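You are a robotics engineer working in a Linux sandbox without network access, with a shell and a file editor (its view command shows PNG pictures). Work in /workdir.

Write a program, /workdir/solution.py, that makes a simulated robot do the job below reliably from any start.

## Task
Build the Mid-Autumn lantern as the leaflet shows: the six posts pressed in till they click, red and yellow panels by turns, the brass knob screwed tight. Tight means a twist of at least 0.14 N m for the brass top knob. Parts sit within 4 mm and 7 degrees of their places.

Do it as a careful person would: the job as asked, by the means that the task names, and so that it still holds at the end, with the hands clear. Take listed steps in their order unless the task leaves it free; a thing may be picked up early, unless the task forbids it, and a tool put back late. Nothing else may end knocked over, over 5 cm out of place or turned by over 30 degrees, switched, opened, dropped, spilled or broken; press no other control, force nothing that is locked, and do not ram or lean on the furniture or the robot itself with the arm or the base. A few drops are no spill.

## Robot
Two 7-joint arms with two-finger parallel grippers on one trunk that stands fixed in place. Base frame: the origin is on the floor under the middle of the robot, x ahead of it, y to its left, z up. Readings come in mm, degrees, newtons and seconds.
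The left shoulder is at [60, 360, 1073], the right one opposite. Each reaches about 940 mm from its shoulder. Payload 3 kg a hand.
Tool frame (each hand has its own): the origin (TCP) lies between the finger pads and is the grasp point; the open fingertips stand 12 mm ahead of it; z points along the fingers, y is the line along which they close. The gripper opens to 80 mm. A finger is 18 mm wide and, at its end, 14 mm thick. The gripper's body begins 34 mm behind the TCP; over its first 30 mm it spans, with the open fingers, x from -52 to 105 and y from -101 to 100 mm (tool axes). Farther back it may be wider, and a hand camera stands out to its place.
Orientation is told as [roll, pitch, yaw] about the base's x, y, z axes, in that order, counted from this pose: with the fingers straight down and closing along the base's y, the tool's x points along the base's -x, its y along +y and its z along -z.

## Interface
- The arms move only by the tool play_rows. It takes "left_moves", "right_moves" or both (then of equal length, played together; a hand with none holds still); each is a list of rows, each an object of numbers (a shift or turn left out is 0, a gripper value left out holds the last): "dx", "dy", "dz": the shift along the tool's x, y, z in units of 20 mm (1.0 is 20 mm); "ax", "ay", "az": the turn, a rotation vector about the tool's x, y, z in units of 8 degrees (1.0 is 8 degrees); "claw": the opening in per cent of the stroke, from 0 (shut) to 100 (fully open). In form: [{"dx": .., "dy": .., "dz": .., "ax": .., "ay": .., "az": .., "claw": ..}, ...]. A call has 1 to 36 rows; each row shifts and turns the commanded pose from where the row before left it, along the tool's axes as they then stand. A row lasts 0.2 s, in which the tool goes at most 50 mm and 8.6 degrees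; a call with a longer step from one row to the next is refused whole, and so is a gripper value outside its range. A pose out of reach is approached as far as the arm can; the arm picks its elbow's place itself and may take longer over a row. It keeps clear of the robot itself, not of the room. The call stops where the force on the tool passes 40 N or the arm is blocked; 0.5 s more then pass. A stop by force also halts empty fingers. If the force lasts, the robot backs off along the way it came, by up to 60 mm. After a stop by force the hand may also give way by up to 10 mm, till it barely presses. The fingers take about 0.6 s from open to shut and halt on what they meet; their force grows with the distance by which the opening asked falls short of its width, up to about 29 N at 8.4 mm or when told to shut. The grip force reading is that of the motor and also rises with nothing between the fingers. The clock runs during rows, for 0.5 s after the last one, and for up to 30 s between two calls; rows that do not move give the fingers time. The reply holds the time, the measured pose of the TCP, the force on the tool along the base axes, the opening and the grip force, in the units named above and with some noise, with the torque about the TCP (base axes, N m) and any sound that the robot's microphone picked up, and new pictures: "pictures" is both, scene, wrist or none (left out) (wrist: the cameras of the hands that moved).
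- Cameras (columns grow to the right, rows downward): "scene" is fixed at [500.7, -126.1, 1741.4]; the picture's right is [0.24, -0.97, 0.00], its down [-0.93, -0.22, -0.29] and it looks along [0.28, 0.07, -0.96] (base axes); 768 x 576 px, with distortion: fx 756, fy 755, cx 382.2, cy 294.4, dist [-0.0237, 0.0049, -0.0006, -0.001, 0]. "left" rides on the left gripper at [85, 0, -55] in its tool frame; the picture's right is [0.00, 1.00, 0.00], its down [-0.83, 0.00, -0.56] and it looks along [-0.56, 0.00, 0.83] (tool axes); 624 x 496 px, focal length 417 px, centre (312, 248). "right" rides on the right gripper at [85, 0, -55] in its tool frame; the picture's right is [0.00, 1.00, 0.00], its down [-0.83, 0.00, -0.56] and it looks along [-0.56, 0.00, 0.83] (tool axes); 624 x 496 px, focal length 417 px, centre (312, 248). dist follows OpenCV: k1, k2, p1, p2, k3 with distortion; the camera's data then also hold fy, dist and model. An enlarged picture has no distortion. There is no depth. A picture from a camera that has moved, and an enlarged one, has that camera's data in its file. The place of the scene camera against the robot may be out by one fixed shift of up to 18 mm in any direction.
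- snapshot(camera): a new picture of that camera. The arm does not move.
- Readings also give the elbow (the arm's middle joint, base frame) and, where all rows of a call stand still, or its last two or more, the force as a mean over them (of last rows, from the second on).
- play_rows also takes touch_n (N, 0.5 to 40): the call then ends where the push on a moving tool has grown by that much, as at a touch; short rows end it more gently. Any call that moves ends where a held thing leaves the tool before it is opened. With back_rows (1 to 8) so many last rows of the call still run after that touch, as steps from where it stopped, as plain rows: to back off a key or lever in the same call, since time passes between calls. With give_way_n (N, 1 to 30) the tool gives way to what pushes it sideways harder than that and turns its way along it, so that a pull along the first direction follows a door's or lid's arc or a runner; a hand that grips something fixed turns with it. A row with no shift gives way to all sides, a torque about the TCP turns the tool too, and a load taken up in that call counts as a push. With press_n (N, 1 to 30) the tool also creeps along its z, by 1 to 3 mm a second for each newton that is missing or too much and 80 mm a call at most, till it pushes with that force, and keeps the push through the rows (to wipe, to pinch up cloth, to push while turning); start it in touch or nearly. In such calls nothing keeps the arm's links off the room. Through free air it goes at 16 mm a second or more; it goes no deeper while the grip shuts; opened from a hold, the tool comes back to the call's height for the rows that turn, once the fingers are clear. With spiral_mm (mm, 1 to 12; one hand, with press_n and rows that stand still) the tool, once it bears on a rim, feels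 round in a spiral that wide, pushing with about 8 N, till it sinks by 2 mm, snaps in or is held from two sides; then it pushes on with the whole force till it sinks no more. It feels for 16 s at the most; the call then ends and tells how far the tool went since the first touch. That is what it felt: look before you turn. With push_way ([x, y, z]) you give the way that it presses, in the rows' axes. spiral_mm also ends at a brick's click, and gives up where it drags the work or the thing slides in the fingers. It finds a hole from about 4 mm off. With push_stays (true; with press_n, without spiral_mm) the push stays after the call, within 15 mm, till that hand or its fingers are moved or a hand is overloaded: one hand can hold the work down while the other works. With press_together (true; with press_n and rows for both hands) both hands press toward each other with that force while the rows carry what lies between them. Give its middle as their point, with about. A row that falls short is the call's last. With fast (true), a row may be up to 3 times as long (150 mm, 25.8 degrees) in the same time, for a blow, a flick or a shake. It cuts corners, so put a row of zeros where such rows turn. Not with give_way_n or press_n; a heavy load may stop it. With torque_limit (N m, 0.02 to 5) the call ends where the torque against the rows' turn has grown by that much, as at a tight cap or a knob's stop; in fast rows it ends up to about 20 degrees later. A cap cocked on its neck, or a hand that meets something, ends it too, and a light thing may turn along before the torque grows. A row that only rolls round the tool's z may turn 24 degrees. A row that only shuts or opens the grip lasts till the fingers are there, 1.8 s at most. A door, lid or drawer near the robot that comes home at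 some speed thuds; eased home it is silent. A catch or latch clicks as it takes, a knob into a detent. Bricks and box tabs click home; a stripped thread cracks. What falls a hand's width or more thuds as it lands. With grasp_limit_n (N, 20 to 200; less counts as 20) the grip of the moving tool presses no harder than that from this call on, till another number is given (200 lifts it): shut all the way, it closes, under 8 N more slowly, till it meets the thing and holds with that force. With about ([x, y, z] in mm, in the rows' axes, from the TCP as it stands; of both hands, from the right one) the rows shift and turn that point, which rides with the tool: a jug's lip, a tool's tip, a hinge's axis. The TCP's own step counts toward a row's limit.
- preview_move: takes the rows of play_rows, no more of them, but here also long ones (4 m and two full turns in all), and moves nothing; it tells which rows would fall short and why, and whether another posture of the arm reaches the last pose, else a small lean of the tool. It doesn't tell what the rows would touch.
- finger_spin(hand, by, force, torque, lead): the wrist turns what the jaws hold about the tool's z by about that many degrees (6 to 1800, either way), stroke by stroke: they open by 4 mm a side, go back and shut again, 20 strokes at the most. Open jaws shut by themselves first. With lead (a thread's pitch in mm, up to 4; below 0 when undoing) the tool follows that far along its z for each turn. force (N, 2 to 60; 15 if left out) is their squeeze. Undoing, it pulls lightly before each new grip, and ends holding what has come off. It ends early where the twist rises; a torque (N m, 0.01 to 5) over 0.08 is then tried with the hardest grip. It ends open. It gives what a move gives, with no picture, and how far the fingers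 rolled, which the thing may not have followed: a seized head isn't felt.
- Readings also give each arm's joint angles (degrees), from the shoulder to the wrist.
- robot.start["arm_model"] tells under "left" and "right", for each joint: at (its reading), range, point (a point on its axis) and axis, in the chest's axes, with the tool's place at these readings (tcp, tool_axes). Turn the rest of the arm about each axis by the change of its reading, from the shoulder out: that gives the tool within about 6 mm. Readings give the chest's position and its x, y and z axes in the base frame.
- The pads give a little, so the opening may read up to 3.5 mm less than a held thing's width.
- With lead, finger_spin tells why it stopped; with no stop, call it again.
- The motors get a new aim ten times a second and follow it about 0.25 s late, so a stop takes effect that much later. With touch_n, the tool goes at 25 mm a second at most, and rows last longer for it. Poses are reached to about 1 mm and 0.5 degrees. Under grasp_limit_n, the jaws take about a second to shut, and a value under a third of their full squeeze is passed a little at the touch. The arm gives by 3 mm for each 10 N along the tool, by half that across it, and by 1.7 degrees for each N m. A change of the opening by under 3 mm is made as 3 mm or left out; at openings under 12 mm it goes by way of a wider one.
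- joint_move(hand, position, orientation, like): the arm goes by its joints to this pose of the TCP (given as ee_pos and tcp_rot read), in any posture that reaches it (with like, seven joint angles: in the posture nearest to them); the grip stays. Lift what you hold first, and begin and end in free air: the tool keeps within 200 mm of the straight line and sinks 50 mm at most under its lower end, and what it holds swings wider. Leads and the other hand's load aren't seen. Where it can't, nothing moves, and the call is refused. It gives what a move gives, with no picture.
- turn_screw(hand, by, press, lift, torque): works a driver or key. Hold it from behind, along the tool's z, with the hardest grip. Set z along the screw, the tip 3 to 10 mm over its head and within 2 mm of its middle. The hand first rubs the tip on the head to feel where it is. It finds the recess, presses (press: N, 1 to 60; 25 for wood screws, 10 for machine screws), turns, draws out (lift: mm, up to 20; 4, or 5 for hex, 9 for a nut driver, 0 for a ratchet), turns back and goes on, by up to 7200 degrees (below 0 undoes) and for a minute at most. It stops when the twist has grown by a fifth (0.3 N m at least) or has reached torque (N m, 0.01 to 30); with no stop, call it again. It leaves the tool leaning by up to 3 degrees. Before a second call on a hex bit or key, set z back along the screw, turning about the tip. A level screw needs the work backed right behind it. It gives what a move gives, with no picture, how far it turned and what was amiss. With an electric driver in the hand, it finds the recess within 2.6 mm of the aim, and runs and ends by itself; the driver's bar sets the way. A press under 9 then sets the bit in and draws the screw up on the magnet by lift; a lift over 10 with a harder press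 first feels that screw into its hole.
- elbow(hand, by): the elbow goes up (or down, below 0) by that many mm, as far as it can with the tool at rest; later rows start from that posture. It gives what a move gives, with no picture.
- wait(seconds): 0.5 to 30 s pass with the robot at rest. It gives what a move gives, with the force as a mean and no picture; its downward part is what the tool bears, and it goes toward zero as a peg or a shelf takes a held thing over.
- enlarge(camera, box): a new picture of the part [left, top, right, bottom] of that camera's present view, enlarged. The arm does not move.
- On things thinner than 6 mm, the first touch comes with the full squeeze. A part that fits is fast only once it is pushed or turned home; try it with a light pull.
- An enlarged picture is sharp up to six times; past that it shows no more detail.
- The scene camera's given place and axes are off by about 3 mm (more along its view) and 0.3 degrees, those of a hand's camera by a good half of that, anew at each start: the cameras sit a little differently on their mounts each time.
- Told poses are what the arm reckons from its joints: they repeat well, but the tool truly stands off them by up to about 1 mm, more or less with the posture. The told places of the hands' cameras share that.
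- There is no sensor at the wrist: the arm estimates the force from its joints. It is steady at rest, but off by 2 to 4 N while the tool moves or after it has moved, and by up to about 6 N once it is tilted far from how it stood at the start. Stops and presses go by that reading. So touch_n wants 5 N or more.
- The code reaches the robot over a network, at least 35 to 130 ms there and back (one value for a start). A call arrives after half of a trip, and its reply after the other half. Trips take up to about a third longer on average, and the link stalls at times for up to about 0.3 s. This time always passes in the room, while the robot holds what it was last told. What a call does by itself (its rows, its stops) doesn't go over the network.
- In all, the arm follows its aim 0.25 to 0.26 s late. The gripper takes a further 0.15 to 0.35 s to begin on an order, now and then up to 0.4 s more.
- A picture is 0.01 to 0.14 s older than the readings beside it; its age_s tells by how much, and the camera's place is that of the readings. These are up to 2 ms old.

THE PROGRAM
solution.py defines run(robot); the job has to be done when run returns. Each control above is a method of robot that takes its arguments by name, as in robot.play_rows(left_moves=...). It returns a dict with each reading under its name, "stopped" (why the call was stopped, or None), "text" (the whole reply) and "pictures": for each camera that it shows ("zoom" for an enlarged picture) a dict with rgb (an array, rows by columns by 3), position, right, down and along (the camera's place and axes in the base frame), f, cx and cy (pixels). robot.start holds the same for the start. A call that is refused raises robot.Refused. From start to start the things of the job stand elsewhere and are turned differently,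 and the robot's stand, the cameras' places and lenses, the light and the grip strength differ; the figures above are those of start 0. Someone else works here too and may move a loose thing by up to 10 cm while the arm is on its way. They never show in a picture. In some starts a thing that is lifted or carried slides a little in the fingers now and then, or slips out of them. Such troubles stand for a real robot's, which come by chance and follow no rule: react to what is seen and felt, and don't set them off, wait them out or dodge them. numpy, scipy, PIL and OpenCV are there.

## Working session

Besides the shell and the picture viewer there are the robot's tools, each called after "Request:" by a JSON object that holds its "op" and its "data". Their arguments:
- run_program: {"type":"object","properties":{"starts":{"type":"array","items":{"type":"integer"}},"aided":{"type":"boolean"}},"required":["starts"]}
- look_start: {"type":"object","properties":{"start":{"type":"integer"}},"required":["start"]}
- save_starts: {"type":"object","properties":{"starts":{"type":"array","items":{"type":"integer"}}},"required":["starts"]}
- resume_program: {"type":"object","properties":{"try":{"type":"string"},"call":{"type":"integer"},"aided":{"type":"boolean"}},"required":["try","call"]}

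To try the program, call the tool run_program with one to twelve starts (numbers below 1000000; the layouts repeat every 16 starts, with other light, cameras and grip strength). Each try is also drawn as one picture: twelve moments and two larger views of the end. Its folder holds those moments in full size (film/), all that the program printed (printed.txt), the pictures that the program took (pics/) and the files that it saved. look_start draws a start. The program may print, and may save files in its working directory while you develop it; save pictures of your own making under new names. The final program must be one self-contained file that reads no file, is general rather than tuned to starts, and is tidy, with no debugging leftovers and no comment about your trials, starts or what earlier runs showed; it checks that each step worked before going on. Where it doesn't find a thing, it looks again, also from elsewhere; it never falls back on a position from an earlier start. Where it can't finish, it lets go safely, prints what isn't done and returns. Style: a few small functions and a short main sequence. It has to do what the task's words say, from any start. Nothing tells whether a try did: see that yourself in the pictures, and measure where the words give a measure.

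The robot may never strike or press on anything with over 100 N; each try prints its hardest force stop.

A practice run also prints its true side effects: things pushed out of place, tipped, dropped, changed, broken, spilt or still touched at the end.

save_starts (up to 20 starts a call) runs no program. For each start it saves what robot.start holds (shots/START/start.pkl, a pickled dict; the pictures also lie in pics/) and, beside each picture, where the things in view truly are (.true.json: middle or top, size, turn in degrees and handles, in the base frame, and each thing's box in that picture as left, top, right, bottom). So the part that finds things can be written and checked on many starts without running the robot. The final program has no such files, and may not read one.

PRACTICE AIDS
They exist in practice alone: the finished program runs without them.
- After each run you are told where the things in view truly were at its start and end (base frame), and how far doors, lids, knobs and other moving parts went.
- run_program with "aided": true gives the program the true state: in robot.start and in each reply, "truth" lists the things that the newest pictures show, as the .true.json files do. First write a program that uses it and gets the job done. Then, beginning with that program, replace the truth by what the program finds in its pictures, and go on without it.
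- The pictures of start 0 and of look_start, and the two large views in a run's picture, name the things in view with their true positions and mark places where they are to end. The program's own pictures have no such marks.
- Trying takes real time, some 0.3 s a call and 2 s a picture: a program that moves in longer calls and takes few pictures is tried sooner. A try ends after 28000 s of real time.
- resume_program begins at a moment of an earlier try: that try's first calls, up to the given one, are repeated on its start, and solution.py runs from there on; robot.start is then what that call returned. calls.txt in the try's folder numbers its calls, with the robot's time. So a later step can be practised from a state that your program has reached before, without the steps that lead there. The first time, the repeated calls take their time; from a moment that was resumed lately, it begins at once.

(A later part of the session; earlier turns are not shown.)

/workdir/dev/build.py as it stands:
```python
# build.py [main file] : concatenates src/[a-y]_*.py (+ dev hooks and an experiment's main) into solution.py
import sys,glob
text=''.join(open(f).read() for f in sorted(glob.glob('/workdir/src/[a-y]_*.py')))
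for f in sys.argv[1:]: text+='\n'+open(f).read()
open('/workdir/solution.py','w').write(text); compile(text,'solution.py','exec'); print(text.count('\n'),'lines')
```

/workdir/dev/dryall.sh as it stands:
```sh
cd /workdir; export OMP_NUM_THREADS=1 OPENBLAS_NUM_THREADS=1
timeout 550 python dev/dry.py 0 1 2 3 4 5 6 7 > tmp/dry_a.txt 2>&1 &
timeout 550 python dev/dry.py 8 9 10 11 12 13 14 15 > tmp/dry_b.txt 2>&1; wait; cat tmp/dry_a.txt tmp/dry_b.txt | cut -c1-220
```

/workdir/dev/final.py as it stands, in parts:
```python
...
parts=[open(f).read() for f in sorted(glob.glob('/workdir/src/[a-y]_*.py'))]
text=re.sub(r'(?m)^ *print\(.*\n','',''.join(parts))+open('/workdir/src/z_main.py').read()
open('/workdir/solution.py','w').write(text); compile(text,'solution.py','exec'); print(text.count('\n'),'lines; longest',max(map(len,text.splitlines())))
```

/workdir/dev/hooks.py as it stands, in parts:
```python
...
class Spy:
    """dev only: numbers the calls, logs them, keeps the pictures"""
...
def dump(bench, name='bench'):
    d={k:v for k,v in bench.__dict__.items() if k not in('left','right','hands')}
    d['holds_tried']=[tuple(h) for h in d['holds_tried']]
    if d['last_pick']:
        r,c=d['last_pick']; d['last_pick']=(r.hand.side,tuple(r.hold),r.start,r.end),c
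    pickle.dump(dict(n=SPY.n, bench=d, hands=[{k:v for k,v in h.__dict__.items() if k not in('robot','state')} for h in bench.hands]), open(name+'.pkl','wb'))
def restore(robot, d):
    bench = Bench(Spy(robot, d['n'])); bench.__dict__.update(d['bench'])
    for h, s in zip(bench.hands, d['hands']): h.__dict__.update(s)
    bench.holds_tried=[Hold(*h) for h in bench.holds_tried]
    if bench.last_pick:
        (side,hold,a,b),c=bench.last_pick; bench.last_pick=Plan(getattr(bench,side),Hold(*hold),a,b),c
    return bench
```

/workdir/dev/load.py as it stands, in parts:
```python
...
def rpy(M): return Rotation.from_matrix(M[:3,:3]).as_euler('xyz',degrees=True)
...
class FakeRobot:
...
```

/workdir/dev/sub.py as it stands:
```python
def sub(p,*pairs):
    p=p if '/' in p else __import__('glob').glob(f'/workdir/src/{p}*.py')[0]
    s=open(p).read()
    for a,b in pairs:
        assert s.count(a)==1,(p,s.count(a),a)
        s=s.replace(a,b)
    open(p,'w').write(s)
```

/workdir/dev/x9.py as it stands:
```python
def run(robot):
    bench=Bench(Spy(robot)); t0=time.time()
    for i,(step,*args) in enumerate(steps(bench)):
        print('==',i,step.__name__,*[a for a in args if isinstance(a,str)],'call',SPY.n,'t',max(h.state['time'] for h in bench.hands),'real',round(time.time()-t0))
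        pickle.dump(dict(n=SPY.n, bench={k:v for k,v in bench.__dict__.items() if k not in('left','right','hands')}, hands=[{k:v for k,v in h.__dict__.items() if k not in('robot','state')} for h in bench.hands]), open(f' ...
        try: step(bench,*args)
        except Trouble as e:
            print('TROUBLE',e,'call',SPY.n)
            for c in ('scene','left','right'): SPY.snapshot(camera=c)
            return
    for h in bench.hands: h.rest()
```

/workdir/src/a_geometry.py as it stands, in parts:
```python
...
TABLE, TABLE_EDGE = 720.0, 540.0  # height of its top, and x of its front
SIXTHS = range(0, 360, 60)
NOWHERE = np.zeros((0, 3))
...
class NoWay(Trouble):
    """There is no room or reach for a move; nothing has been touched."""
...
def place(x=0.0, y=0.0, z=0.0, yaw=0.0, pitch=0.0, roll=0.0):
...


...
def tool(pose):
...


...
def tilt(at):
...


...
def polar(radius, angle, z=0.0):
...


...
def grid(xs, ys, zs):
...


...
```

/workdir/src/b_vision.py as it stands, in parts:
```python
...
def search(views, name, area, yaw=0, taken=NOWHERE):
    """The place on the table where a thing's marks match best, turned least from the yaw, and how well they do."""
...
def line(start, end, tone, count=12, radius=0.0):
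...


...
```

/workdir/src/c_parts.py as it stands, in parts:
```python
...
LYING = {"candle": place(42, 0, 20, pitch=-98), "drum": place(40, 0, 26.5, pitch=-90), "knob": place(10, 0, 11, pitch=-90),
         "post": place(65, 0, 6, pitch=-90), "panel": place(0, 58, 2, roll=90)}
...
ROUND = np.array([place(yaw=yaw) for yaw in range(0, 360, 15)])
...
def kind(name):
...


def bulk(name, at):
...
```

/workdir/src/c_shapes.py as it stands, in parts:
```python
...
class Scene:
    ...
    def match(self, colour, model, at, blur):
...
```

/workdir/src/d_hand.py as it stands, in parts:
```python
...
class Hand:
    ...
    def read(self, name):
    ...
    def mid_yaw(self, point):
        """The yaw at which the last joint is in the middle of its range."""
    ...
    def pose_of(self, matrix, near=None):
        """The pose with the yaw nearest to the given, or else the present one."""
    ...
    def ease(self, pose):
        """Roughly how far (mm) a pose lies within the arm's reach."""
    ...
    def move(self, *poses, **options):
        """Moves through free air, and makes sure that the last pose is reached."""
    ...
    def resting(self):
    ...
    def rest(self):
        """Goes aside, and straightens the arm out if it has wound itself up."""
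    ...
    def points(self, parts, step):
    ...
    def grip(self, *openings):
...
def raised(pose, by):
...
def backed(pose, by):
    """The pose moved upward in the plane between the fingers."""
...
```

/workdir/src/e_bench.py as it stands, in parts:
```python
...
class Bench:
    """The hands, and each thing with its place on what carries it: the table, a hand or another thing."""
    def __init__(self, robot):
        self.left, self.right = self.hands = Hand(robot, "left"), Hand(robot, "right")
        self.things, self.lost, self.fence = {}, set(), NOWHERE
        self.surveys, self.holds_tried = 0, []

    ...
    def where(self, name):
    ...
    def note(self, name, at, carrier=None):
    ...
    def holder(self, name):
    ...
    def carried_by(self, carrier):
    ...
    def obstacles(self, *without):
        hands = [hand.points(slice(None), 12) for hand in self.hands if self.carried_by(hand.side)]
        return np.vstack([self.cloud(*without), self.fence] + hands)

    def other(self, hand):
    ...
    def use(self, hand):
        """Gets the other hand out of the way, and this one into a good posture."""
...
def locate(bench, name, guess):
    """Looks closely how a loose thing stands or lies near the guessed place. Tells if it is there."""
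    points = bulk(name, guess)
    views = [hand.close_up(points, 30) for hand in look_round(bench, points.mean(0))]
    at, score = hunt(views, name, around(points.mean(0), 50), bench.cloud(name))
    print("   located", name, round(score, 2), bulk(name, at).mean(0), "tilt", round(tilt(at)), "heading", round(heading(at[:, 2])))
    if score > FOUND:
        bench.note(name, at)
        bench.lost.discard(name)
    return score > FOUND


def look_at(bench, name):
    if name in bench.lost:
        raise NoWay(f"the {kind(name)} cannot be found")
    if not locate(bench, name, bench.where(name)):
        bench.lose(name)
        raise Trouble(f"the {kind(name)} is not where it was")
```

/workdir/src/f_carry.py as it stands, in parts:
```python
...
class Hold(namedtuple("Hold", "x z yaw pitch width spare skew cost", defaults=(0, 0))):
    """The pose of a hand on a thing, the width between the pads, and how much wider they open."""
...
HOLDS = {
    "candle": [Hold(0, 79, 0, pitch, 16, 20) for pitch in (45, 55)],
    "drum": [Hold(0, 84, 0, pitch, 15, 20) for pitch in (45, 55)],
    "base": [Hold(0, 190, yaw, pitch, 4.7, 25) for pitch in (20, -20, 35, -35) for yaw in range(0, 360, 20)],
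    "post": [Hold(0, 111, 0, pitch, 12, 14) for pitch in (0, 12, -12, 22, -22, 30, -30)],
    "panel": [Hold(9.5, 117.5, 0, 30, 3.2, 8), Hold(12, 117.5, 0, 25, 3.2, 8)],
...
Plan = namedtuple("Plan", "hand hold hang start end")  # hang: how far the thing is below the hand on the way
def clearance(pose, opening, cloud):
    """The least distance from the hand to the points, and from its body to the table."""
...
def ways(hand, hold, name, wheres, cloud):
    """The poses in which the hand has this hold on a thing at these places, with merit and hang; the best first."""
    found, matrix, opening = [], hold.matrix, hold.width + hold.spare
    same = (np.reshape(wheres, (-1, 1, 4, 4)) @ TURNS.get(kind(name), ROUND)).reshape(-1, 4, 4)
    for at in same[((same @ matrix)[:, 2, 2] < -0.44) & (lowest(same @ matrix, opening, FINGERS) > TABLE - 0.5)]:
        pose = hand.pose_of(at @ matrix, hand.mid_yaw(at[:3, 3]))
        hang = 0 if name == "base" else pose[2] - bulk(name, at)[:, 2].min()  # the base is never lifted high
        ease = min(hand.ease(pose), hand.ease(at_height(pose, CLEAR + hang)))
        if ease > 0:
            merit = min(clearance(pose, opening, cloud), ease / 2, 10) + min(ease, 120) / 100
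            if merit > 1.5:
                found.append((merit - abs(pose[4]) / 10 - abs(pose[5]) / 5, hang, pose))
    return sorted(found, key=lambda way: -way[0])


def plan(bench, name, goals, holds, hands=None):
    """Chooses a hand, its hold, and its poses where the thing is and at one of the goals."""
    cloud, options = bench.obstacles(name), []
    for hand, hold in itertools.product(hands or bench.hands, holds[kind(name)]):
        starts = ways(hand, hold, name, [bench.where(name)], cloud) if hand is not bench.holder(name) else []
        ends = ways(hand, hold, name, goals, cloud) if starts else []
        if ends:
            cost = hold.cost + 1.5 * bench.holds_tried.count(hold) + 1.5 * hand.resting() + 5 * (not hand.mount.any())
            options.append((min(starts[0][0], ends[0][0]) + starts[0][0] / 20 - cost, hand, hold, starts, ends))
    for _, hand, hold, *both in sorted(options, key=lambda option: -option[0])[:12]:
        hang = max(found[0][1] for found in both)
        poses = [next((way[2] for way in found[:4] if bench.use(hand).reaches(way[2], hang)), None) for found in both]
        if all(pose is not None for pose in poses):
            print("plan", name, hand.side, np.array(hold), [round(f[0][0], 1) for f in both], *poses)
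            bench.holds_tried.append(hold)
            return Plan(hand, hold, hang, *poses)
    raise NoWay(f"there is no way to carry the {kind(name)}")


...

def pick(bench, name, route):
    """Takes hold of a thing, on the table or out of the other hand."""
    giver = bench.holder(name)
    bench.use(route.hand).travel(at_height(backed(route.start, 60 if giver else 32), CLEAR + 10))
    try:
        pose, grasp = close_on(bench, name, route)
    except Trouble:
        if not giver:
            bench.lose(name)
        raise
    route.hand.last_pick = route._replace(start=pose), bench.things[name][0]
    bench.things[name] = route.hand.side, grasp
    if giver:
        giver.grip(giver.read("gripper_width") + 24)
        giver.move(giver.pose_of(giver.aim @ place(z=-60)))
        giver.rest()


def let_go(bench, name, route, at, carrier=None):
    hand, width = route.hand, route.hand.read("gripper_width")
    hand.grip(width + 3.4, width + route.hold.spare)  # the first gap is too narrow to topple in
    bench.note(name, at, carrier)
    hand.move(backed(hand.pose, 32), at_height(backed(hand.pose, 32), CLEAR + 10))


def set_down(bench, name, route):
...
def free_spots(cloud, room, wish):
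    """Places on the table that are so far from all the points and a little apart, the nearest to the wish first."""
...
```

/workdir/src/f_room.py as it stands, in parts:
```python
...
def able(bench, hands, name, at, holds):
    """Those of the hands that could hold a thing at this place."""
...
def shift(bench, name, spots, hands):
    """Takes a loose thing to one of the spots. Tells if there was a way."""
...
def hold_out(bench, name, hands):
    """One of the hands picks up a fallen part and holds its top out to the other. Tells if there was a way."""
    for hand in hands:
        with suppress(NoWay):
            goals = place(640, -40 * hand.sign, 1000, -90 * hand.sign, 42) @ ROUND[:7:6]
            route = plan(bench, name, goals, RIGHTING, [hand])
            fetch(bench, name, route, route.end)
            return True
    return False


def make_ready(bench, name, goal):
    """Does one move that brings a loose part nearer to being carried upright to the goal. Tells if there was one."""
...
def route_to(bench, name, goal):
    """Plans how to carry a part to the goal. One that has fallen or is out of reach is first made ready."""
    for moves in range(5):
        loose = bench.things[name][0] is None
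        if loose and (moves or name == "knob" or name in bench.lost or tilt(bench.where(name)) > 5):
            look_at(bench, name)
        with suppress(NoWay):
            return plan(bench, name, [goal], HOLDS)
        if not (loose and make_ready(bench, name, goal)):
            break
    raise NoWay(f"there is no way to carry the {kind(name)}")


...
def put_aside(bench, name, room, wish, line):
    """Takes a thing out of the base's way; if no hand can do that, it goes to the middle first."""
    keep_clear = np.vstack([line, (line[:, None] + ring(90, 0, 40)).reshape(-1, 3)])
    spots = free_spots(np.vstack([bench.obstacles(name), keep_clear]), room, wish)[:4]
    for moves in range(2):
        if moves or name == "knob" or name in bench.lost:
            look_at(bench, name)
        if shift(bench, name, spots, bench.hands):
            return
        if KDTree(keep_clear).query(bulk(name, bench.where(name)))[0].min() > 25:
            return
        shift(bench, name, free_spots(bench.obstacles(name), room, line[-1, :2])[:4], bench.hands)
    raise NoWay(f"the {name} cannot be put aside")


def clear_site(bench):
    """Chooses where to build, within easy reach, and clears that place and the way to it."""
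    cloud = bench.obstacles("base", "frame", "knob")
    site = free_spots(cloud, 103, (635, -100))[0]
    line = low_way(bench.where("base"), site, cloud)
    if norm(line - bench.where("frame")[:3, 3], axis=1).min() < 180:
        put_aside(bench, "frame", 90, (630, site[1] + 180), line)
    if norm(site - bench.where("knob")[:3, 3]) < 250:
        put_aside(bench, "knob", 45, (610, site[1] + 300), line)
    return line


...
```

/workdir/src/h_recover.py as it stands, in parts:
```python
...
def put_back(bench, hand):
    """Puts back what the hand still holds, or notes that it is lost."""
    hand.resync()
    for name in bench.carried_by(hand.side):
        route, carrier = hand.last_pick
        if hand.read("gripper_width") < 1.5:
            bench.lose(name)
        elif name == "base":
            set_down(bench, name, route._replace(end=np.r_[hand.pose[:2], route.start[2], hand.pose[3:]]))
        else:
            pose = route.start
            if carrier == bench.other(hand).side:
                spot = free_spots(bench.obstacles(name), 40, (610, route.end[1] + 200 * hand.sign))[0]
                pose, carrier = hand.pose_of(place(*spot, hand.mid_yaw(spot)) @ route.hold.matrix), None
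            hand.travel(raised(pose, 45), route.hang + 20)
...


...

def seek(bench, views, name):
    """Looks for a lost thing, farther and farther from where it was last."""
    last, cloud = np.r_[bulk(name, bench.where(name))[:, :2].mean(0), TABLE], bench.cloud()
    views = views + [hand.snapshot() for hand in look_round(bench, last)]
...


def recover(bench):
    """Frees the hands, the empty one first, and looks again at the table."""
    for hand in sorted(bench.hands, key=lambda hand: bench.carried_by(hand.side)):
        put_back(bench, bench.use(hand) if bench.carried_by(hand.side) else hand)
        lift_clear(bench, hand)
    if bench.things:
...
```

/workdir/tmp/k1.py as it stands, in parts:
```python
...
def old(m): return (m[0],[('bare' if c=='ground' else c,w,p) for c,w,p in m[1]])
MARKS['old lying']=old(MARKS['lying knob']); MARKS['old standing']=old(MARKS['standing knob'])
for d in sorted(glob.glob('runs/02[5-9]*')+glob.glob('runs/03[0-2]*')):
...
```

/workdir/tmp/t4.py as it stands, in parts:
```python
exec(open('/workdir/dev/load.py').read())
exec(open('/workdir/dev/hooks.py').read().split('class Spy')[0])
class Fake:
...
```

```bash
cd /workdir && cat > tmp/ed.py <<'E'
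exec(open('dev/sub.py').read())
sub('e_',('self.things, self.lost, self.fence = {}, set(), NOWHERE','self.things, self.unsure, self.lost, self.fence = {}, {"knob"}, set(), NOWHERE'),
 ('''        bench.lost.discard(name)
''','''        bench.lost.discard(name)
        bench.unsure.discard(name)
'''),
 ('''def look_at(bench, name):
    if name in bench.lost:
        raise NoWay(f"the {kind(name)} cannot be found")
    if not locate(bench, name, bench.where(name)):
''','''def make_sure(bench, name):
    """Looks at a thing whose place is only roughly known."""
    if name in bench.lost:
        raise NoWay(f"the {kind(name)} cannot be found")
    if name in bench.unsure and not locate(bench, name, bench.where(name)):
'''))
sub('f_carry',('''    cloud, options = bench.obstacles(name), []
''','''    make_sure(bench, name)
    cloud, options = bench.obstacles(name), []
'''),
('''    bench.note(name, at, carrier)
''','''    bench.note(name, at, carrier)
    if carrier is None and kind(name) in LYING:  # it may roll or topple
        bench.unsure.add(name)
'''),
('''def pick(bench''','''def step_back(hand):
    """Lets go of what the other hand holds, and goes aside."""
    hand.grip(min(hand.read("gripper_width") + 24, 80))
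    hand.move(hand.pose_of(hand.aim @ place(z=-60)))
    hand.rest()


def pick(bench'''),
('''        giver.grip(giver.read("gripper_width") + 24)
        giver.move(giver.pose_of(giver.aim @ place(z=-60)))
        giver.rest()
''','''        step_back(giver)
'''))
sub('f_room',('''    for moves in range(5):
        loose = bench.things[name][0] is None
        if loose and (moves or name == "knob" or name in bench.lost or tilt(bench.where(name)) > 5):
            look_at(bench, name)
        with suppress(NoWay):
            return plan(bench, name, [goal], HOLDS)
        if not (loose and make_ready(bench, name, goal)):
            break
''','''    for _ in range(5):
        make_sure(bench, name)
        with suppress(NoWay):
            return plan(bench, name, [goal], HOLDS)
        if bench.things[name][0] or not make_ready(bench, name, goal):
            break
'''),
('''    spots = free_spots(np.vstack([bench.obstacles(name), keep_clear]), room, wish)[:4]
    for moves in range(2):
        if moves or name == "knob" or name in bench.lost:
            look_at(bench, name)
        if shift(bench, name, spots, bench.hands):
            return
        if KDTree(keep_clear).query(bulk(name, bench.where(name)))[0].min() > 25:
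            return
        shift(bench, name, free_spots(bench.obstacles(name), room, line[-1, :2])[:4], bench.hands)
    raise NoWay(f"the {name} cannot be put aside")
''','''    aside = bench, name, free_spots(np.vstack([bench.obstacles(name), keep_clear]), room, wish)[:4], bench.hands
    middle = bench, name, free_spots(bench.obstacles(name), room, line[-1, :2])[:4], bench.hands
    if not shift(*aside) and shift(*middle):
        shift(*aside)
    if KDTree(keep_clear).query(bulk(name, bench.where(name)))[0].min() < 10 and name != "frame" or name in bench.lost:
        raise NoWay(f"the {name} cannot be put aside")
'''))
sub('h_',('''        route, carrier = hand.last_pick
''','''        route, carrier = hand.last_pick
        if not bench.other(hand).resting():
            step_back(bench.other(hand))
'''),
('''    """Frees the hands, the empty one first, and looks again at the table."""
    for hand in sorted(bench.hands, key=lambda hand: bench.carried_by(hand.side)):
        put_back(bench, bench.use(hand) if bench.carried_by(hand.side) else hand)
''','''    """Frees the hands, and looks again at the table."""
    for hand in bench.hands:
        put_back(bench, hand)
'''))
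sub('f_room',('''    if not shift(*aside) and shift(*middle):
        shift(*aside)
    if KDTree(keep_clear).query(bulk(name, bench.where(name)))[0].min() < 10 and name != "frame" or name in bench.lost:
''','''    if shift(*aside) or shift(*middle) and shift(*aside):
        return
    if KDTree(keep_clear).query(bulk(name, bench.where(name)))[0].min() < 15:
'''))
E
python tmp/ed.py
cat > src/z_main.py <<'E'


# ---------------------------------------------------------------- the job

def stages(bench):
    """The job in the leaflet's order. Each stage holds steps that may come in any order, with function and arguments."""
    yield {"find the parts": (find_all,)}
    yield {"check the left camera": (calibrate, bench.left, "frame")}
    yield {"put on the candle": (install, "candle", place(z=17))}
    yield {"put on the drum": (install, "drum", place(z=37))}
    yield {"bring the base within reach": (bring_base_near,)}
    yield {"check the right camera": (calibrate, bench.right, "base")}
    yield {f"press in post {i + 1}": (install, f"post {i}", place(*polar(68, angle, 17)), press_home)
           for i, angle in enumerate(SIXTHS)}
    for first, angles in ((0, (30, 150, 270)), (3, (90, 210, 330))):
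        yield {f"slide in panel {i + 1}": (install, f"panel {i}", place(*polar(58.9, angle, 17), angle + 90))
               for i, angle in enumerate(angles, first)}
    yield {"put on the frame": (install, "frame", place(z=137))}
    yield {"put on the roof": (install, "roof", place(z=150))}
    yield {"screw the knob tight": (fit_knob,)}


def persist(bench, title, step, *arguments):
    """Tries a step, and after a trouble puts things right and tries it again. Tells if it worked."""
    bench.holds_tried, patience = [], 8
    while patience > 0:
        try:
            if bench.upset:
                recover(bench)
            step(bench, *arguments)
            return True
        except (Trouble, bench.left.robot.Refused) as trouble:
            print(f"Could not {title}: {trouble}.")
            bench.upset = True
            patience -= 3 if isinstance(trouble, NoWay) else 1
    return False


def work_through(bench, stage):
    """Does the steps of a stage, striking them off; one that fails is tried again after the next. Tells if all are done."""
    while title := next((title for title in stage if persist(bench, title, *stage[title])), None):
        del stage[title]
    return not stage


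def withdraw(bench):
    """Lets go, and takes both hands out of the way."""
    for action, hand in itertools.product((put_back, lift_clear, lambda _, hand: hand.rest()), bench.hands):
        try:
            action(bench, hand)
        except (Trouble, hand.robot.Refused) as trouble:
            print(f"While withdrawing: {trouble}.")


def run(robot):
    bench = Bench(robot)
    job = list(stages(bench))
    built = all(work_through(bench, stage) for stage in job)
    withdraw(bench)
    print("The lantern is built." if built else f"Not done: {', '.join(itertools.chain(*job))}.")
E
python - <<'E'
exec(open('/workdir/dev/sub.py').read())
sub('e_',('self.surveys, self.holds_tried = 0, []','self.surveys, self.holds_tried, self.upset = 0, [], False'))
sub('h_',('''            seek(bench, views, name)
''','''            seek(bench, views, name)
    bench.upset = False
'''))
sub('/workdir/dev/hooks.py',('''    if d['last_pick']:
        r,c=d['last_pick']; d['last_pick']=(r.hand.side,tuple(r.hold),r.start,r.end),c
    pickle.dump(dict(n=SPY.n, bench=d, hands=[{k:v for k,v in h.__dict__.items() if k not in('robot','state')} for h in bench.hands]), open(name+'.pkl','wb'))
''','''    hands=[{k:v for k,v in h.__dict__.items() if k not in('robot','state')} for h in bench.hands]
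    for h in hands:
        if h['last_pick']: r,c=h['last_pick']; h['last_pick']=(tuple(r.hold),*r[2:]),c
    pickle.dump(dict(n=SPY.n, bench=d, hands=hands), open(name+'.pkl','wb'))
'''),('''    if bench.last_pick:
        (side,hold,a,b),c=bench.last_pick; bench.last_pick=Plan(getattr(bench,side),Hold(*hold),a,b),c
''','''    for h in bench.hands:
        if h.last_pick: (hold,*r),c=h.last_pick; h.last_pick=Plan(h,Hold(*hold),*r),c
'''))
E
cat > dev/x10.py <<'E'

def save(bench,i):
    try: dump(bench,f's{i}')
    except Exception as e: print('save failed',repr(e))
import contextlib,sys,traceback,builtins
OUT=sys.stdout; FIRST=0; LAST=99; START=None; ONLY=None
def say(*a): builtins.print(*a); builtins.print(*a,file=OUT)
def print(*a):
    if str(a[0]).startswith(('Could not','Not done','The lantern','While')): say(a[0][:130].replace('the held thing left the tool; the commanded pose is now','SLIP'),'call',SPY.n)
    else: builtins.print(*a,f'#{SPY.n}')
_persist,_recover,_run,_Bench=persist,recover,run,Bench
def recover(bench): save(bench,f't{SPY.n}'); _recover(bench); save(bench,f'r{SPY.n}')
def before(bench,i): pass
def persist(bench,title,*a):
    i=list(itertools.chain(*stages(bench))).index(title)
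    if not FIRST<=i<=LAST or ONLY and i not in ONLY: return True
    print('==',i,title,'call',SPY.n,'t',max(h.state['time'] for h in bench.hands)); save(bench,i); before(bench,i)
    return _persist(bench,title,*a)
def job(bench):
    globals()['Bench']=lambda robot: bench
    with open('full.txt','w',buffering=1) as f, contextlib.redirect_stdout(f):
        try: _run(SPY)
        except Exception: say(traceback.format_exc()[-600:])
def run(robot): job(restore(robot,pickle.loads(START)) if START else Bench(Spy(robot)))
E
cat > dev/resume.py <<'E'
# resume.py run_start dump FIRST LAST [extra files] : builds a dev solution that goes on from a dump; prints the call number
import sys,pickle,glob,subprocess
import numpy as np
exec(open('/workdir/src/a_geometry.py').read())
run,start=sys.argv[1].split('_'); d=pickle.load(open(f'/workdir/runs/{run}_start{start}/{sys.argv[2]}.pkl','rb')); b=d['bench']
if 'unsure' not in b:
    b['unsure']={'knob'}
    for k,v in b['lost'].items(): b['things'][k]=None,v
    b['lost']={k.replace('lying ','') for k in b['lost']}; b['holds_tried']=[]; b['upset']=sys.argv[2][1] in 'tl'
    if 'lying knob' in b['things']: c,at=b['things'].pop('lying knob'); b['things']['knob']=c,at@place(-9.5,0,11,pitch=90)
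    lp=b.pop('last_pick')
    for h in d['hands']:
        h['pose']=np.r_[h['pose'],0]; h['last_pick']=None
        if lp and lp[0][0]==h['side']: (s,hold,p,q),c=lp; h['last_pick']=(hold[:6],111,np.r_[p,0],np.r_[q,0]),c
open('/workdir/tmp/state.py','w').write(f'START={pickle.dumps(d)!r}; FIRST={sys.argv[3]}; LAST={sys.argv[4]}\n')
subprocess.run(['python','dev/build.py','dev/hooks.py','src/z_main.py','dev/x10.py','tmp/state.py',*sys.argv[5:]]); print('resume',f'{run}_start{start}','call',d['n'])
E
cat > dev/dry.py <<'E'
# dry.py [layouts] : runs the whole job without a simulator: planning, reach and clearance along every row
exec(open('/workdir/dev/load.py').read()); exec(open('/workdir/src/z_main.py').read())
import time,io,contextlib,traceback,copy
LAY=pickle.load(open('/workdir/tmp/layouts.pkl','rb'))
class Dry:
    class Refused(Exception): pass
    def __init__(s):
        s.start=dict(FakeRobot.start); s.st=dict(s.start,stopped=None,heard='snap',text='',left_wrist_force=[0,0,0],right_wrist_force=[0,0,0])
        s.M={h:tool([480,y,1080,0,0]) for h,y in(('left',450),('right',-450))}; s.rows=0; s.calls=0; s.worst=(99,); s.ease=(999,); s.target=()
    def preview_move(s,**k): return dict(text='')
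    def play_rows(s,**k):
        h='left' if 'left_moves' in k else 'right'; hand=getattr(s.bench,h); s.calls+=1
        held=[n for n,(c,_) in s.bench.things.items() if c==h]
        cloud=np.vstack([s.bench.cloud(*held,*s.target),s.bench.other(hand).points(slice(None),12)])
        for r in k[h+'_moves']:
            s.rows+=1; g=lambda *n:np.array([r.get(a,0) for a in n]); D=np.eye(4); D[:3,3]=g('dx','dy','dz')*20; D[:3,:3]=Rotation.from_rotvec(g('ax','ay','az')*8,degrees=True).as_matrix()
            assert norm(g('ax','ay','az'))*8<8.6 or len(r)==1 and 'az' in r,r
            s.M[h]=s.M[h]@D
            if 'claw' in r: s.st[h+'_gripper_width']=r['claw']*.8 or s.width
            if 'dx' in r:
                p=hand.pose_of(s.M[h],hand.mid_yaw(s.M[h][:3,3])); s.ease=min(s.ease,(round(hand.ease(p)),tuple(p.round())))
                s.worst=min(s.worst,(round(clearance(p,s.st[h+'_gripper_width'],cloud),1),tuple(p.round())))
        M=s.M[h]@np.diag([-1,1,-1,1]); s.st[h+'_ee_pos']=M[:3,3].copy(); s.st[h+'_tcp_rot']=rpy(M)
        hand.heard='snap'; return dict(s.st)
_plan=plan
def plan(bench,name,*a,**k):
    r=_plan(bench,name,*a,**k); R=r.hand.robot; R.width=r.hold.width; R.target=(name,); return r
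def measure(bench,hand,name): return 1.0
def screw_tight(bench,hand): pass
def locate(bench,name,guess):
    if tilt(guess)<20: guess=place(*guess[:2,3],720)
    bench.note(name,guess); bench.unsure.discard(name); return True
def find_all(bench):
    bench.things,bench.fence=dict(LAY[S][0],rod=('base',place())),LAY[S][1]
    bench.things['knob']=None,bench.things.pop('lying knob')[1]@place(-9.5,0,11,pitch=90)
    cloud=bench.cloud(); middle=bench.where('base')[1,3]
    back, right, left = cloud[:, 0].max() + 12, min(cloud[:, 1].min() - 30, middle - 430), max(cloud[:, 1].max() + 30, middle + 450)
    bench.fence = np.vstack([grid(back, np.arange(right, left, 12), np.arange(TABLE, 1000, 12)),
                             grid(np.arange(TABLE_EDGE, back, 12), (right, left), TABLE - 10),
                             grid(np.arange(TABLE_EDGE + 190, back, 12), (right, left), np.arange(TABLE, TABLE + 90, 12))])
Hand.close_up=lambda *a,**k:None
def fit_mount(views,name,at,mount): mount[:]=.01; return at,1.0
def do(bench,label,step,*args):
    R=bench.left.robot; buf=io.StringIO(); R.worst=(99,); R.ease=(999,); t=time.time(); err=''
    try:
        with contextlib.redirect_stdout(buf): step(bench,*args)
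    except Trouble as e: err=f'TROUBLE {e}'
    plans=[l for l in buf.getvalue().splitlines() if l.startswith('plan')]
    short=' '.join(re.match(r'plan (\w+)',l)[1][:2]+re.search('left|right',l)[0][0].upper()+l.split('[')[1].split()[3].rstrip('.') for l in plans)
    if verbose: print(label,*plans,sep='\n    ')
    warn=(f' clear {R.worst[0]} {np.array(R.worst[1])}' if R.worst[0]<2 else '')+(f' ease {R.ease[0]} {np.array(R.ease[1])}' if R.ease[0]<0 else '')
    return err,short,warn,round(time.time()-t)
verbose='-v' in sys.argv
if __name__=='__main__':
  for S in [int(a) for a in sys.argv[1:] if a!='-v'] or range(16):
    R=Dry(); bench=R.bench=Bench(R); t=time.time(); out=[]; snaps={}
    for i,(label,step) in enumerate(itertools.chain(*(s.items() for s in stages(bench)))):
        snaps[i]=copy.deepcopy((bench.things,bench.fence))
        err,short,warn,_=do(bench,label,*step)
        if err or warn: print('  ',S,label,err,warn)
        if i in(2,3,4,20): out.append(short)
        if err: break
    pickle.dump(snaps,open(f'/workdir/tmp/dry{S}.pkl','wb'))
    print(S,'base',bench.where('base')[:2,3],'|'.join(out),'calls',R.calls,round(time.time()-t),'s',flush=True)
E
bash dev/dryall.sh
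```

```text
0 base [635.  30.] caL45|drL45|frL0 knL-70 baL-35|knL-44 knL0 calls 357 6 s
1 base [635. -50.] caL45|drL45|frL0 knL-110 baL-35|knL-44 knL0 calls 358 7 s
2 base [635. -40.] caL45|drL45|frL0 knL-44 baL35|knL0 calls 348 3 s
   3 screw the knob tight   clear -0.8 [620.  30. 794. -90.   0.  -0.]
3 base [ 635. -100.] caL45|drL45|frL0 knL90 baL35|knR-44 knL0 calls 364 10 s
4 base [635.  -0.] caL45|drL45|frL0 knL-90 baL35|knL-44 knL0 calls 360 7 s
   5 screw the knob tight   clear 0.0 [610. 120. 794. -90.   0.  -0.]
5 base [635. -10.] caL45|drL45|frL0 knL90 baL-20|knR-44 knL0 calls 361 9 s
6 base [ 635. -100.] caR45|drR45|frL0 knL-44 baR-20|knL0 calls 345 4 s
7 base [ 635. -100.] caL45|drL55|frL0 knR-44 baR-20|knL0 calls 344 3 s
8 base [635.   0.] caL45|drL45|frL0 knL-70 baL-35|knL-44 knL0 calls 358 6 s
9 base [635. -40.] caL45|drL45|frL0 knL-90 baL-35|knL-44 knL0 calls 356 8 s
10 base [635. -90.] caL45|drL45|frL0 knL110 baL-35|knL-44 knL0 calls 360 9 s
11 base [ 635. -100.] caL45|drL45|frL0 knL-90 baL35|knL-44 knL0 calls 358 10 s
12 base [635.   0.] caL45|drL45|frL0 knL110 baL-20|knL-44 knL0 calls 359 6 s
13 base [635.  10.] caL45|drL45|frL0 knL90 baL35|knL-44 knL0 calls 355 6 s
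   14 screw the knob tight   clear -1.2 [613.  42. 829.  30.  46.   0.]
14 base [ 635. -100.] caL45|drL55|frL0 knL-110 baR20|knL-44 knL0 calls 358 7 s
   15 press in post 4   clear 1.9 [ 854. -263.  843.    3.  -12.   -0.]
15 base [635. -50.] caL45|drL45|knL-44 baL-20|knL0 calls 339 3 s
```

```bash
cd /workdir && cat > tmp/ed.py <<'E'
exec(open('dev/sub.py').read())
sub('f_carry',('''        if ease > 0:
            merit = min(clearance(pose, opening, cloud), ease / 2, 10) + min(ease, 120) / 100
''','''        if ease > 0 and (gap := clearance(pose, opening, cloud)) > 0:
            gaps = [clearance(raised(backed(pose, 32), height), opening, cloud) for height in (0, 50, 100)]
            merit = min(gap, *gaps, ease / 2, 10) + min(ease, 120) / 100
'''))
sub('f_room',('(610, site[1] + 300)','(610, site[1] + 370)'))
E
python tmp/ed.py; bash dev/dryall.sh
cat > dev/dryfall.py <<'E'
# dryfall.py kind count [layouts] : parts lying flat at random near their way
import sys; ARGS=sys.argv[1:]; __name__='x'; exec(open('/workdir/dev/dry.py').read())
def setup(S_,i):
    global S; S=S_
    R=Dry(); bench=R.bench=Bench(R); bench.things,bench.fence=pickle.load(open(f'/workdir/tmp/dry{S}.pkl','rb'))[i]
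    bench.left.mount[:]=.01; bench.right.mount[:]=.01*(i>5); bench.unsure=set()
    return bench,list(itertools.chain(*(s.items() for s in stages(bench))))[i]
if ARGS:
  K,N=ARGS[0],int(ARGS[1]); ok=tot=0
  for S_ in [int(a) for a in ARGS[2:] if a!='-v']:
    rng=np.random.default_rng(S_)
    for n in range(N):
        i=dict(candle=2,drum=3,post=rng.integers(6,12),panel=rng.integers(12,18),knob=20)[K]
        bench,(label,step)=setup(S_,i); name=step[1] if K!='knob' else 'knob'; tree=KDTree(bench.obstacles(name)[:,:2])
        a,b=bench.where(name)[:2,3],bench.where('base')[:2,3]
        while True:
            p=a+(b-a)*rng.random()**2+rng.normal(size=2)*70; yaw=rng.random()*360; at=place(*p,720,yaw)@LYING[K]; P=bulk(name,at)
            if tree.query(P[:,:2])[0].min()>5 and p[0]>550 and p[1]>bench.fence[:,1].min()-30 and p[1]<bench.fence[:,1].max()+30 and p[0]<bench.fence[:,0].max() and min(norm(p-bench.where(k)[:2,3]) for k in('base','frame'))>70: break
        bench.note(name,at); err,short,warn,t=do(bench,label,*step); ok+=not err; tot+=1
        if err or warn or verbose: print(S_,name,p.round(),round(yaw),'base',b[1].round(),short,err[:12],warn,t,'s',flush=True)
        else: print(f'[{short} {t}s]',end=' ')
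  print('\n',K,ok,'of',tot)
E
export OMP_NUM_THREADS=1 OPENBLAS_NUM_THREADS=1; (timeout 400 python dev/dryfall.py candle 2 $(seq 0 15) > tmp/a.txt 2>&1 &  timeout 400 python dev/dryfall.py post 2 $(seq 0 15) > tmp/b.txt 2>&1; wait); cat tmp/a.txt tmp/b.txt
```

```text
0 base [635.  30.] caL45|drL45|frL0 knL-70 baL-35|knL-44 knL0 calls 357 9 s
1 base [635. -50.] caL45|drL45|frL0 knL-110 baL-35|knR-44 knL0 calls 361 12 s
2 base [635. -40.] caL45|drL45|frL0 knL-44 baL35|knL0 calls 349 4 s
3 base [ 635. -100.] caL45|drL45|frL0 knL90 baL35|knR-44 knR0 calls 363 20 s
4 base [635.  -0.] caL45|drL45|frL0 knL-90 baL35|knL-44 knL0 calls 360 11 s
5 base [635. -10.] caL45|drL45|frL0 knL90 baL-20|knL-44 knL0 calls 357 15 s
6 base [ 635. -100.] caR45|drR45|frL0 knL-44 baR-20|knL0 calls 345 6 s
7 base [ 635. -100.] caL45|drL55|frL0 knR-44 baR-20|knL0 calls 344 5 s
8 base [635.   0.] caL45|drL45|frL0 knL-70 baL-35|knL-44 knL0 calls 358 9 s
9 base [635. -40.] caL45|drL45|frL0 knL-90 baL-35|knL-44 knL0 calls 356 13 s
10 base [635. -90.] caL45|drL45|frL0 knL110 baL-35|knR-44 knR0 calls 361 16 s
11 base [ 635. -100.] caL45|drL45|frL0 knL-90 baL35|knL-44 knL0 calls 358 22 s
12 base [635.   0.] caL45|drL45|frL0 knL110 baL-20|knL-44 knL0 calls 360 8 s
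13 base [635.  10.] caL45|drL45|frL0 knL90 baL35|knL-44 knL0 calls 355 9 s
   14 screw the knob tight   clear -1.2 [613.  42. 829.  30.  46.   0.]
14 base [ 635. -100.] caL45|drL55|frL0 knL-110 baR20|knL-44 knL0 calls 358 13 s
   15 press in post 4   clear 1.9 [ 854. -263.  843.    3.  -12.   -0.]
15 base [635. -50.] caL45|drL45|knL-44 baL-20|knL0 calls 339 4 s
0 candle [584. 218.] 162 base -42.0 caL-105 caL-48 caL45   clear 1.6 [ 592.  295.  741. -105.   48.   23.] 10 s
[caL-55 caL45 3s] [caL-90 caL-55 caL45 10s] [caL-48 caL45 3s] [caL-105 caL-55 caL45 24s] [caL-55 caL45 3s] [caL-55 caL45 2s] [caL-55 caL45 3s] [caL90 caL-55 caL45 9s] [caL90 caL-55 caL45 7s] 5 candle [618. 297.] 18 base 34.0 caR-55 caL45   clear 0.8 [ 577.  273. 1017.  198.   37.    0.] 1 s
5 candle [623. 319.] 7 base 34.0 caR-48 caL45   clear -5.2 [ 570.  276. 1017.  172.   36.  -17.] 1 s
[caL105 caR-55 caR45 13s] [caL-55 caR45 5s] [caL-55 caL45 5s] [caL-55 caL45 2s] [caL-55 caL45 4s] [caL-55 caL45 5s] [caL105 caR-55 caL45 23s] [caL90 caR-55 caL45 23s] [caL-55 caL45 3s] [caL-105 caL-55 caL45 32s] [caL105 caR-55 caL45 22s] [caL-55 caL45 3s] 12 candle [845. 111.] 126 base 21.0 caL-120 caL-55 caL45   clear 1.7 [650. 260. 738.  -0.  43.  -0.] 3 s
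12 candle [828. 425.] 341 base 21.0  TROUBLE ther  1 s
[caL75 caL-55 caL45 6s] [caL105 caR-55 caL45 8s] [caL-105 caL-55 caL45 38s] [caL-55 caL45 3s] [caL105 caL-55 caL45 37s] [caL-55 caL45 3s] 
 candle 31 of 32
0 post 5 [ 791. -176.] 293 base 30.0 poR90 TROUBLE ther  1 s
0 post 3 [755. -98.] 116 base 30.0 poR-90 poL-30   clear -9.6 [ 638.   35. 1097.   90.    0.    0.] 1 s
1 post 2 [ 754. -262.] 270 base -50.0  TROUBLE ther  2 s
1 post 0 [ 758. -140.] 349 base -50.0 poR75 TROUBLE ther  1 s
2 post 5 [ 759. -312.] 125 base -40.0 poR-75 TROUBLE ther  1 s
2 post 3 [ 694. -401.] 38 base -40.0 poR90 poL-30   clear -9.6 [ 640.   -2. 1054.  -58.    0.    0.] 1 s
[poR105 poR-90 poL30 4s] 3 post 5 [ 803. -222.] 254 base -100.0  TROUBLE ther  2 s
4 post 4 [ 739. -329.] 80 base -0.0 poR90 poR-75 poL-30   clear 0.5 [ 734. -354.  734.   80.    0.    0.] 4 s
4 post 4 [ 811. -479.] 180 base -0.0  TROUBLE ther  3 s
5 post 4 [ 734. -209.] 309 base -10.0  TROUBLE ther  3 s
5 post 4 [772. -13.] 121 base -10.0 poL-105 TROUBLE ther  1 s
6 post 2 [ 593. -364.] 243 base -100.0  TROUBLE ther  2 s
6 post 4 [ 823. -190.] 306 base -100.0 poR-60 TROUBLE ther  0 s
7 post 5 [ 798. -151.] 358 base -100.0 poR-75 TROUBLE ther  1 s
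[poR-75 poL30 1s] 8 post 4 [ 795. -121.] 162 base 0.0 poR-90 TROUBLE ther  1 s
8 post 5 [722. -59.] 25 base 0.0 poR-75 TROUBLE ther  1 s
9 post 2 [ 783. -157.] 203 base -40.0 poR-105 poR-75 TROUBLE ther  4 s
9 post 4 [ 551. -203.] 133 base -40.0 poR-75 TROUBLE ther  1 s
10 post 4 [ 825. -106.] 138 base -90.0 poR-105 TROUBLE ther  1 s
10 post 4 [ 763. -277.] 294 base -90.0  TROUBLE ther  3 s
11 post 0 [ 602. -273.] 58 base -100.0  TROUBLE ther  2 s
11 post 0 [ 716. -437.] 88 base -100.0 poR90 poR-75 TROUBLE ther  4 s
12 post 3 [ 810. -269.] 280 base 0.0  TROUBLE ther  2 s
12 post 4 [761.  54.] 268 base 0.0 poL-60 TROUBLE ther  0 s
13 post 5 [777.  -6.] 328 base 10.0 poR-75 TROUBLE ther  1 s
13 post 0 [ 746. -423.] 192 base 10.0 poR-90 poL-30   clear -9.4 [ 640.   -2. 1054.   90.    0.    0.] 1 s
14 post 0 [ 716. -269.] 82 base -100.0 poR-75 TROUBLE ther  1 s
14 post 4 [ 799. -223.] 11 base -100.0 poR-75 poL22   clear 0.1 [ 622.  122. 1139. -119.   -4.    5.] 1 s
15 post 5 [ 566. -182.] 275 base -50.0 poR-90 poR-75 TROUBLE ther  4 s
15 post 5 [ 778. -157.] 242 base -50.0 poR-75 TROUBLE ther  1 s

 post 7 of 32
```

```bash
cd /workdir && cat > tmp/d1.py <<'E'
import sys; sys.argv=sys.argv[:1]; exec(open('/workdir/dev/dryfall.py').read())
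verbose=True
bench,(label,step)=setup(0,11); name='post 5'; bench.note(name,place(791,-176,720,293)@LYING['post'])
print(do(bench,label,*step)); at=bench.where(name); print(at, bench.right.pose)
h=bench.left; cloud=bench.obstacles(name)
for hold in HOLDS['post']:
    best=[]
    for t in ROUND[::3]:
        M=at@t@hold.matrix; p=h.pose_of(M,h.mid_yaw(at[:3,3])); best.append((round(h.ease(p)),round(clearance(p,26,cloud)),*p[3:].round().astype(int).tolist()))
    print(hold.pitch,sorted(best)[-3:])
# which seats can each hand reach
for S_ in (0,4,1,3):
  row=[]
  for i in range(6,18):
    bench,(label,step)=setup(S_,i); row.append(''.join(h.side[0] for h in able(bench,bench.hands,step[1],bench.where('base')@step[2],HOLDS)))
  print(S_,bench.where('base')[:2,3],row)
E
python tmp/d1.py
```

```text
press in post 6
    plan post 5 right [ 7.5 12.   0.  90.  12.  14.   0.   3. ] [4.1, 5.8] [ 811.71 -224.79  733.5   -67.      0.      0.  ] [ 640.     42.46 1013.94  -90.     48.      0.  ]
('TROUBLE there is no way to carry the post', 'poR90', '', 1)
[[  -0.      1.      0.    640.  ]
 [  -0.74   -0.      0.67   40.  ]
 [   0.67    0.      0.74 1000.  ]
 [   0.      0.      0.      1.  ]] [ 640.     42.46 1013.94  -90.     48.      0.  ]
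0 [(181, 24, -37, -28, -32), (181, 24, 37, 28, -32), (181, 44, -90, -42, 0)]
12 [(166, 33, -90, -30, 0), (173, 21, -172, 9, 43), (200, 22, -137, -18, 30)]
-12 [(193, 42, -90, -54, 0), (196, 21, 8, -9, -43), (205, 26, -28, -38, -37)]
22 [(152, 21, -90, -20, 0), (166, 26, -200, 46, 43), (199, 19, -132, -9, 29)]
-22 [(148, 20, 15, -16, -44), (166, 26, -20, -46, -43), (201, 42, -90, -64, 0)]
30 [(134, 25, -191, 51, 49), (140, 12, -90, -12, 0), (183, 16, -128, -2, 28)]
-30 [(124, 25, -169, -51, 49), (134, 25, -11, -51, -49), (206, 99, -90, -72, 0)]
0 [635.  30.] ['lr', 'lr', 'lr', 'lr', 'lr', 'lr', 'lr', 'lr', 'lr', 'lr', 'lr', 'lr']
4 [635.  -0.] ['lr', 'lr', 'lr', 'lr', 'lr', 'lr', 'lr', 'lr', 'lr', 'lr', 'lr', 'lr']
1 [635. -50.] ['lr', 'lr', 'lr', 'lr', 'lr', 'lr', 'lr', 'lr', 'lr', 'lr', 'lr', 'lr']
3 [ 635. -100.] ['lr', 'lr', 'lr', 'lr', 'lr', 'lr', 'lr', 'lr', 'r', 'lr', 'lr', 'lr']
```

```bash
cd /workdir && cat > tmp/ed.py <<'E'
exec(open('dev/sub.py').read())
sub('e_',('''        hands = [hand.points(slice(None), 12) for hand in self.hands if self.carried_by(hand.side)]
        return np.vstack([self.cloud(*without), self.fence] + hands)
''','''        return np.vstack([self.cloud(*without), self.fence])
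'''))
sub('f_carry',('''    cloud, options = bench.obstacles(name), []
''','''    cloud, giver, options = bench.obstacles(name), bench.holder(name), []
    near = giver.points(slice(None), 10) if giver else cloud
'''),('[bench.where(name)], cloud) if hand is not bench.holder(name) else []','[bench.where(name)], near) if hand is not giver else []'),
('''    hand.move(hand.pose_of(hand.aim @ place(z=-60)))
''','''    back = hand.pose_of(hand.aim @ place(z=-60))
    hand.move(back, back + (-40, 120 * hand.sign, 0, 0, 0, 0))
'''))
sub('f_room',('place(640, -40','place(680, -40'))
E
python tmp/ed.py
export OMP_NUM_THREADS=1 OPENBLAS_NUM_THREADS=1; (timeout 400 python dev/dryfall.py panel 2 $(seq 0 15) > tmp/a.txt 2>&1 &  timeout 400 python dev/dryfall.py post 2 $(seq 0 15) > tmp/b.txt 2>&1; wait); cat tmp/a.txt tmp/b.txt
```

```text
0 panel 3 [755. -29.] 131 base 30.0  TROUBLE ther  2 s
[paR-90 paL25 0s] [paR-60 paL25 0s] [paR-75 paL25 0s] [paR-75 paL25 0s] 2 panel 0 [ 757. -273.] 14 base -40.0 paR105 TROUBLE ther  0 s
3 panel 0 [ 568. -211.] 264 base -100.0 paR105 TROUBLE ther  0 s
[paR-90 paL25 0s] [paR-75 paL25 0s] 4 panel 4 [ 553. -137.] 215 base -0.0 paR-60 paL25   clear 0.3 [ 668.  119. 1087. -163.   18.   45.] 0 s
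5 panel 4 [ 564. -240.] 1 base -10.0  TROUBLE ther  3 s
5 panel 1 [ 561. -253.] 181 base -10.0  TROUBLE ther  3 s
6 panel 3 [ 553. -355.] 143 base -100.0 paR-105 TROUBLE ther  0 s
6 panel 3 [ 665. -509.] 281 base -100.0 paR-90 paL25   clear 1.3 [ 622. -518.  732.   11.    0.   -0.] 0 s
7 panel 3 [ 632. -236.] 108 base -100.0 paR105 TROUBLE ther  0 s
[paR-60 paL25 0s] 8 panel 1 [ 554. -173.] 6 base 0.0 paR-105 TROUBLE ther  0 s
[paR-75 paL25 0s] [paR-75 paL25 0s] [paR-75 paL25 0s] [paR-75 paL25 0s] [paR-75 paL25 0s] 11 panel 0 [732. -44.] 20 base -100.0  TROUBLE ther  2 s
[paR-90 paL25 0s] 12 panel 1 [714. -85.] 295 base 0.0  TROUBLE ther  2 s
[paR-90 paL25 0s] 13 panel 5 [766. -16.] 328 base 10.0  TROUBLE ther  2 s
[paR-75 paL25 0s] 14 panel 4 [ 651. -241.] 82 base -100.0 paR105 TROUBLE ther  0 s
14 panel 3 [ 600. -444.] 11 base -100.0 paR120 paR-105 TROUBLE ther  clear 0.5 [ 608. -487.  747.  -79.   30.    0.] 3 s
[paR-75 paL25 0s] 15 panel 3 [ 559. -344.] 201 base -50.0 paR105 TROUBLE ther  0 s

 panel 18 of 32
[poR90 poL12 1s] [poR-90 poL22 1s] 1 post 2 [ 754. -262.] 270 base -50.0  TROUBLE ther  2 s
1 post 0 [ 758. -140.] 349 base -50.0 poR75 poL-30   clear -10.0 [ 680.    8. 1066.  -90.   33.    0.] 1 s
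[poR-75 poL12 1s] [poR90 poL22 1s] [poR105 poR-90 poL12 3s] 3 post 5 [ 803. -222.] 254 base -100.0  TROUBLE ther  2 s
4 post 4 [ 739. -329.] 80 base -0.0 poR90 poR-75 poL0   clear 0.5 [ 734. -354.  734.   80.    0.    0.] 3 s
4 post 4 [ 811. -479.] 180 base -0.0  TROUBLE ther  2 s
5 post 4 [ 734. -209.] 309 base -10.0  TROUBLE ther  2 s
[poL-105 poR-22 1s] 6 post 2 [ 593. -364.] 243 base -100.0  TROUBLE ther  2 s
6 post 4 [ 823. -190.] 306 base -100.0 poR-60 TROUBLE ther  0 s
7 post 5 [ 798. -151.] 358 base -100.0 poR-60 poL12   clear -1.3 [ 680.  114. 1142.  -90.    0.    0.] 1 s
[poR-75 poL12 1s] [poR-90 poL12 1s] [poR-75 poL12 1s] [poR-105 poR-75 poL22 3s] [poR-75 poL12 1s] [poR-105 poL12 0s] 10 post 4 [ 763. -277.] 294 base -90.0  TROUBLE ther  2 s
11 post 0 [ 602. -273.] 58 base -100.0  TROUBLE ther  2 s
11 post 0 [ 716. -437.] 88 base -100.0 poR90 poR-60 poL12   clear -1.3 [ 680.  114. 1142.  -90.    0.    0.] 3 s
12 post 3 [ 810. -269.] 280 base 0.0  TROUBLE ther  2 s
12 post 4 [761.  54.] 268 base 0.0 poL-60 TROUBLE ther  0 s
[poR-75 poL0 1s] [poR-90 poL22 0s] [poR-75 poL-22 1s] [poR-75 poL12 1s] [poR-90 poR-75 poL12 3s] [poR-75 poL12 1s] 
 post 22 of 32
```

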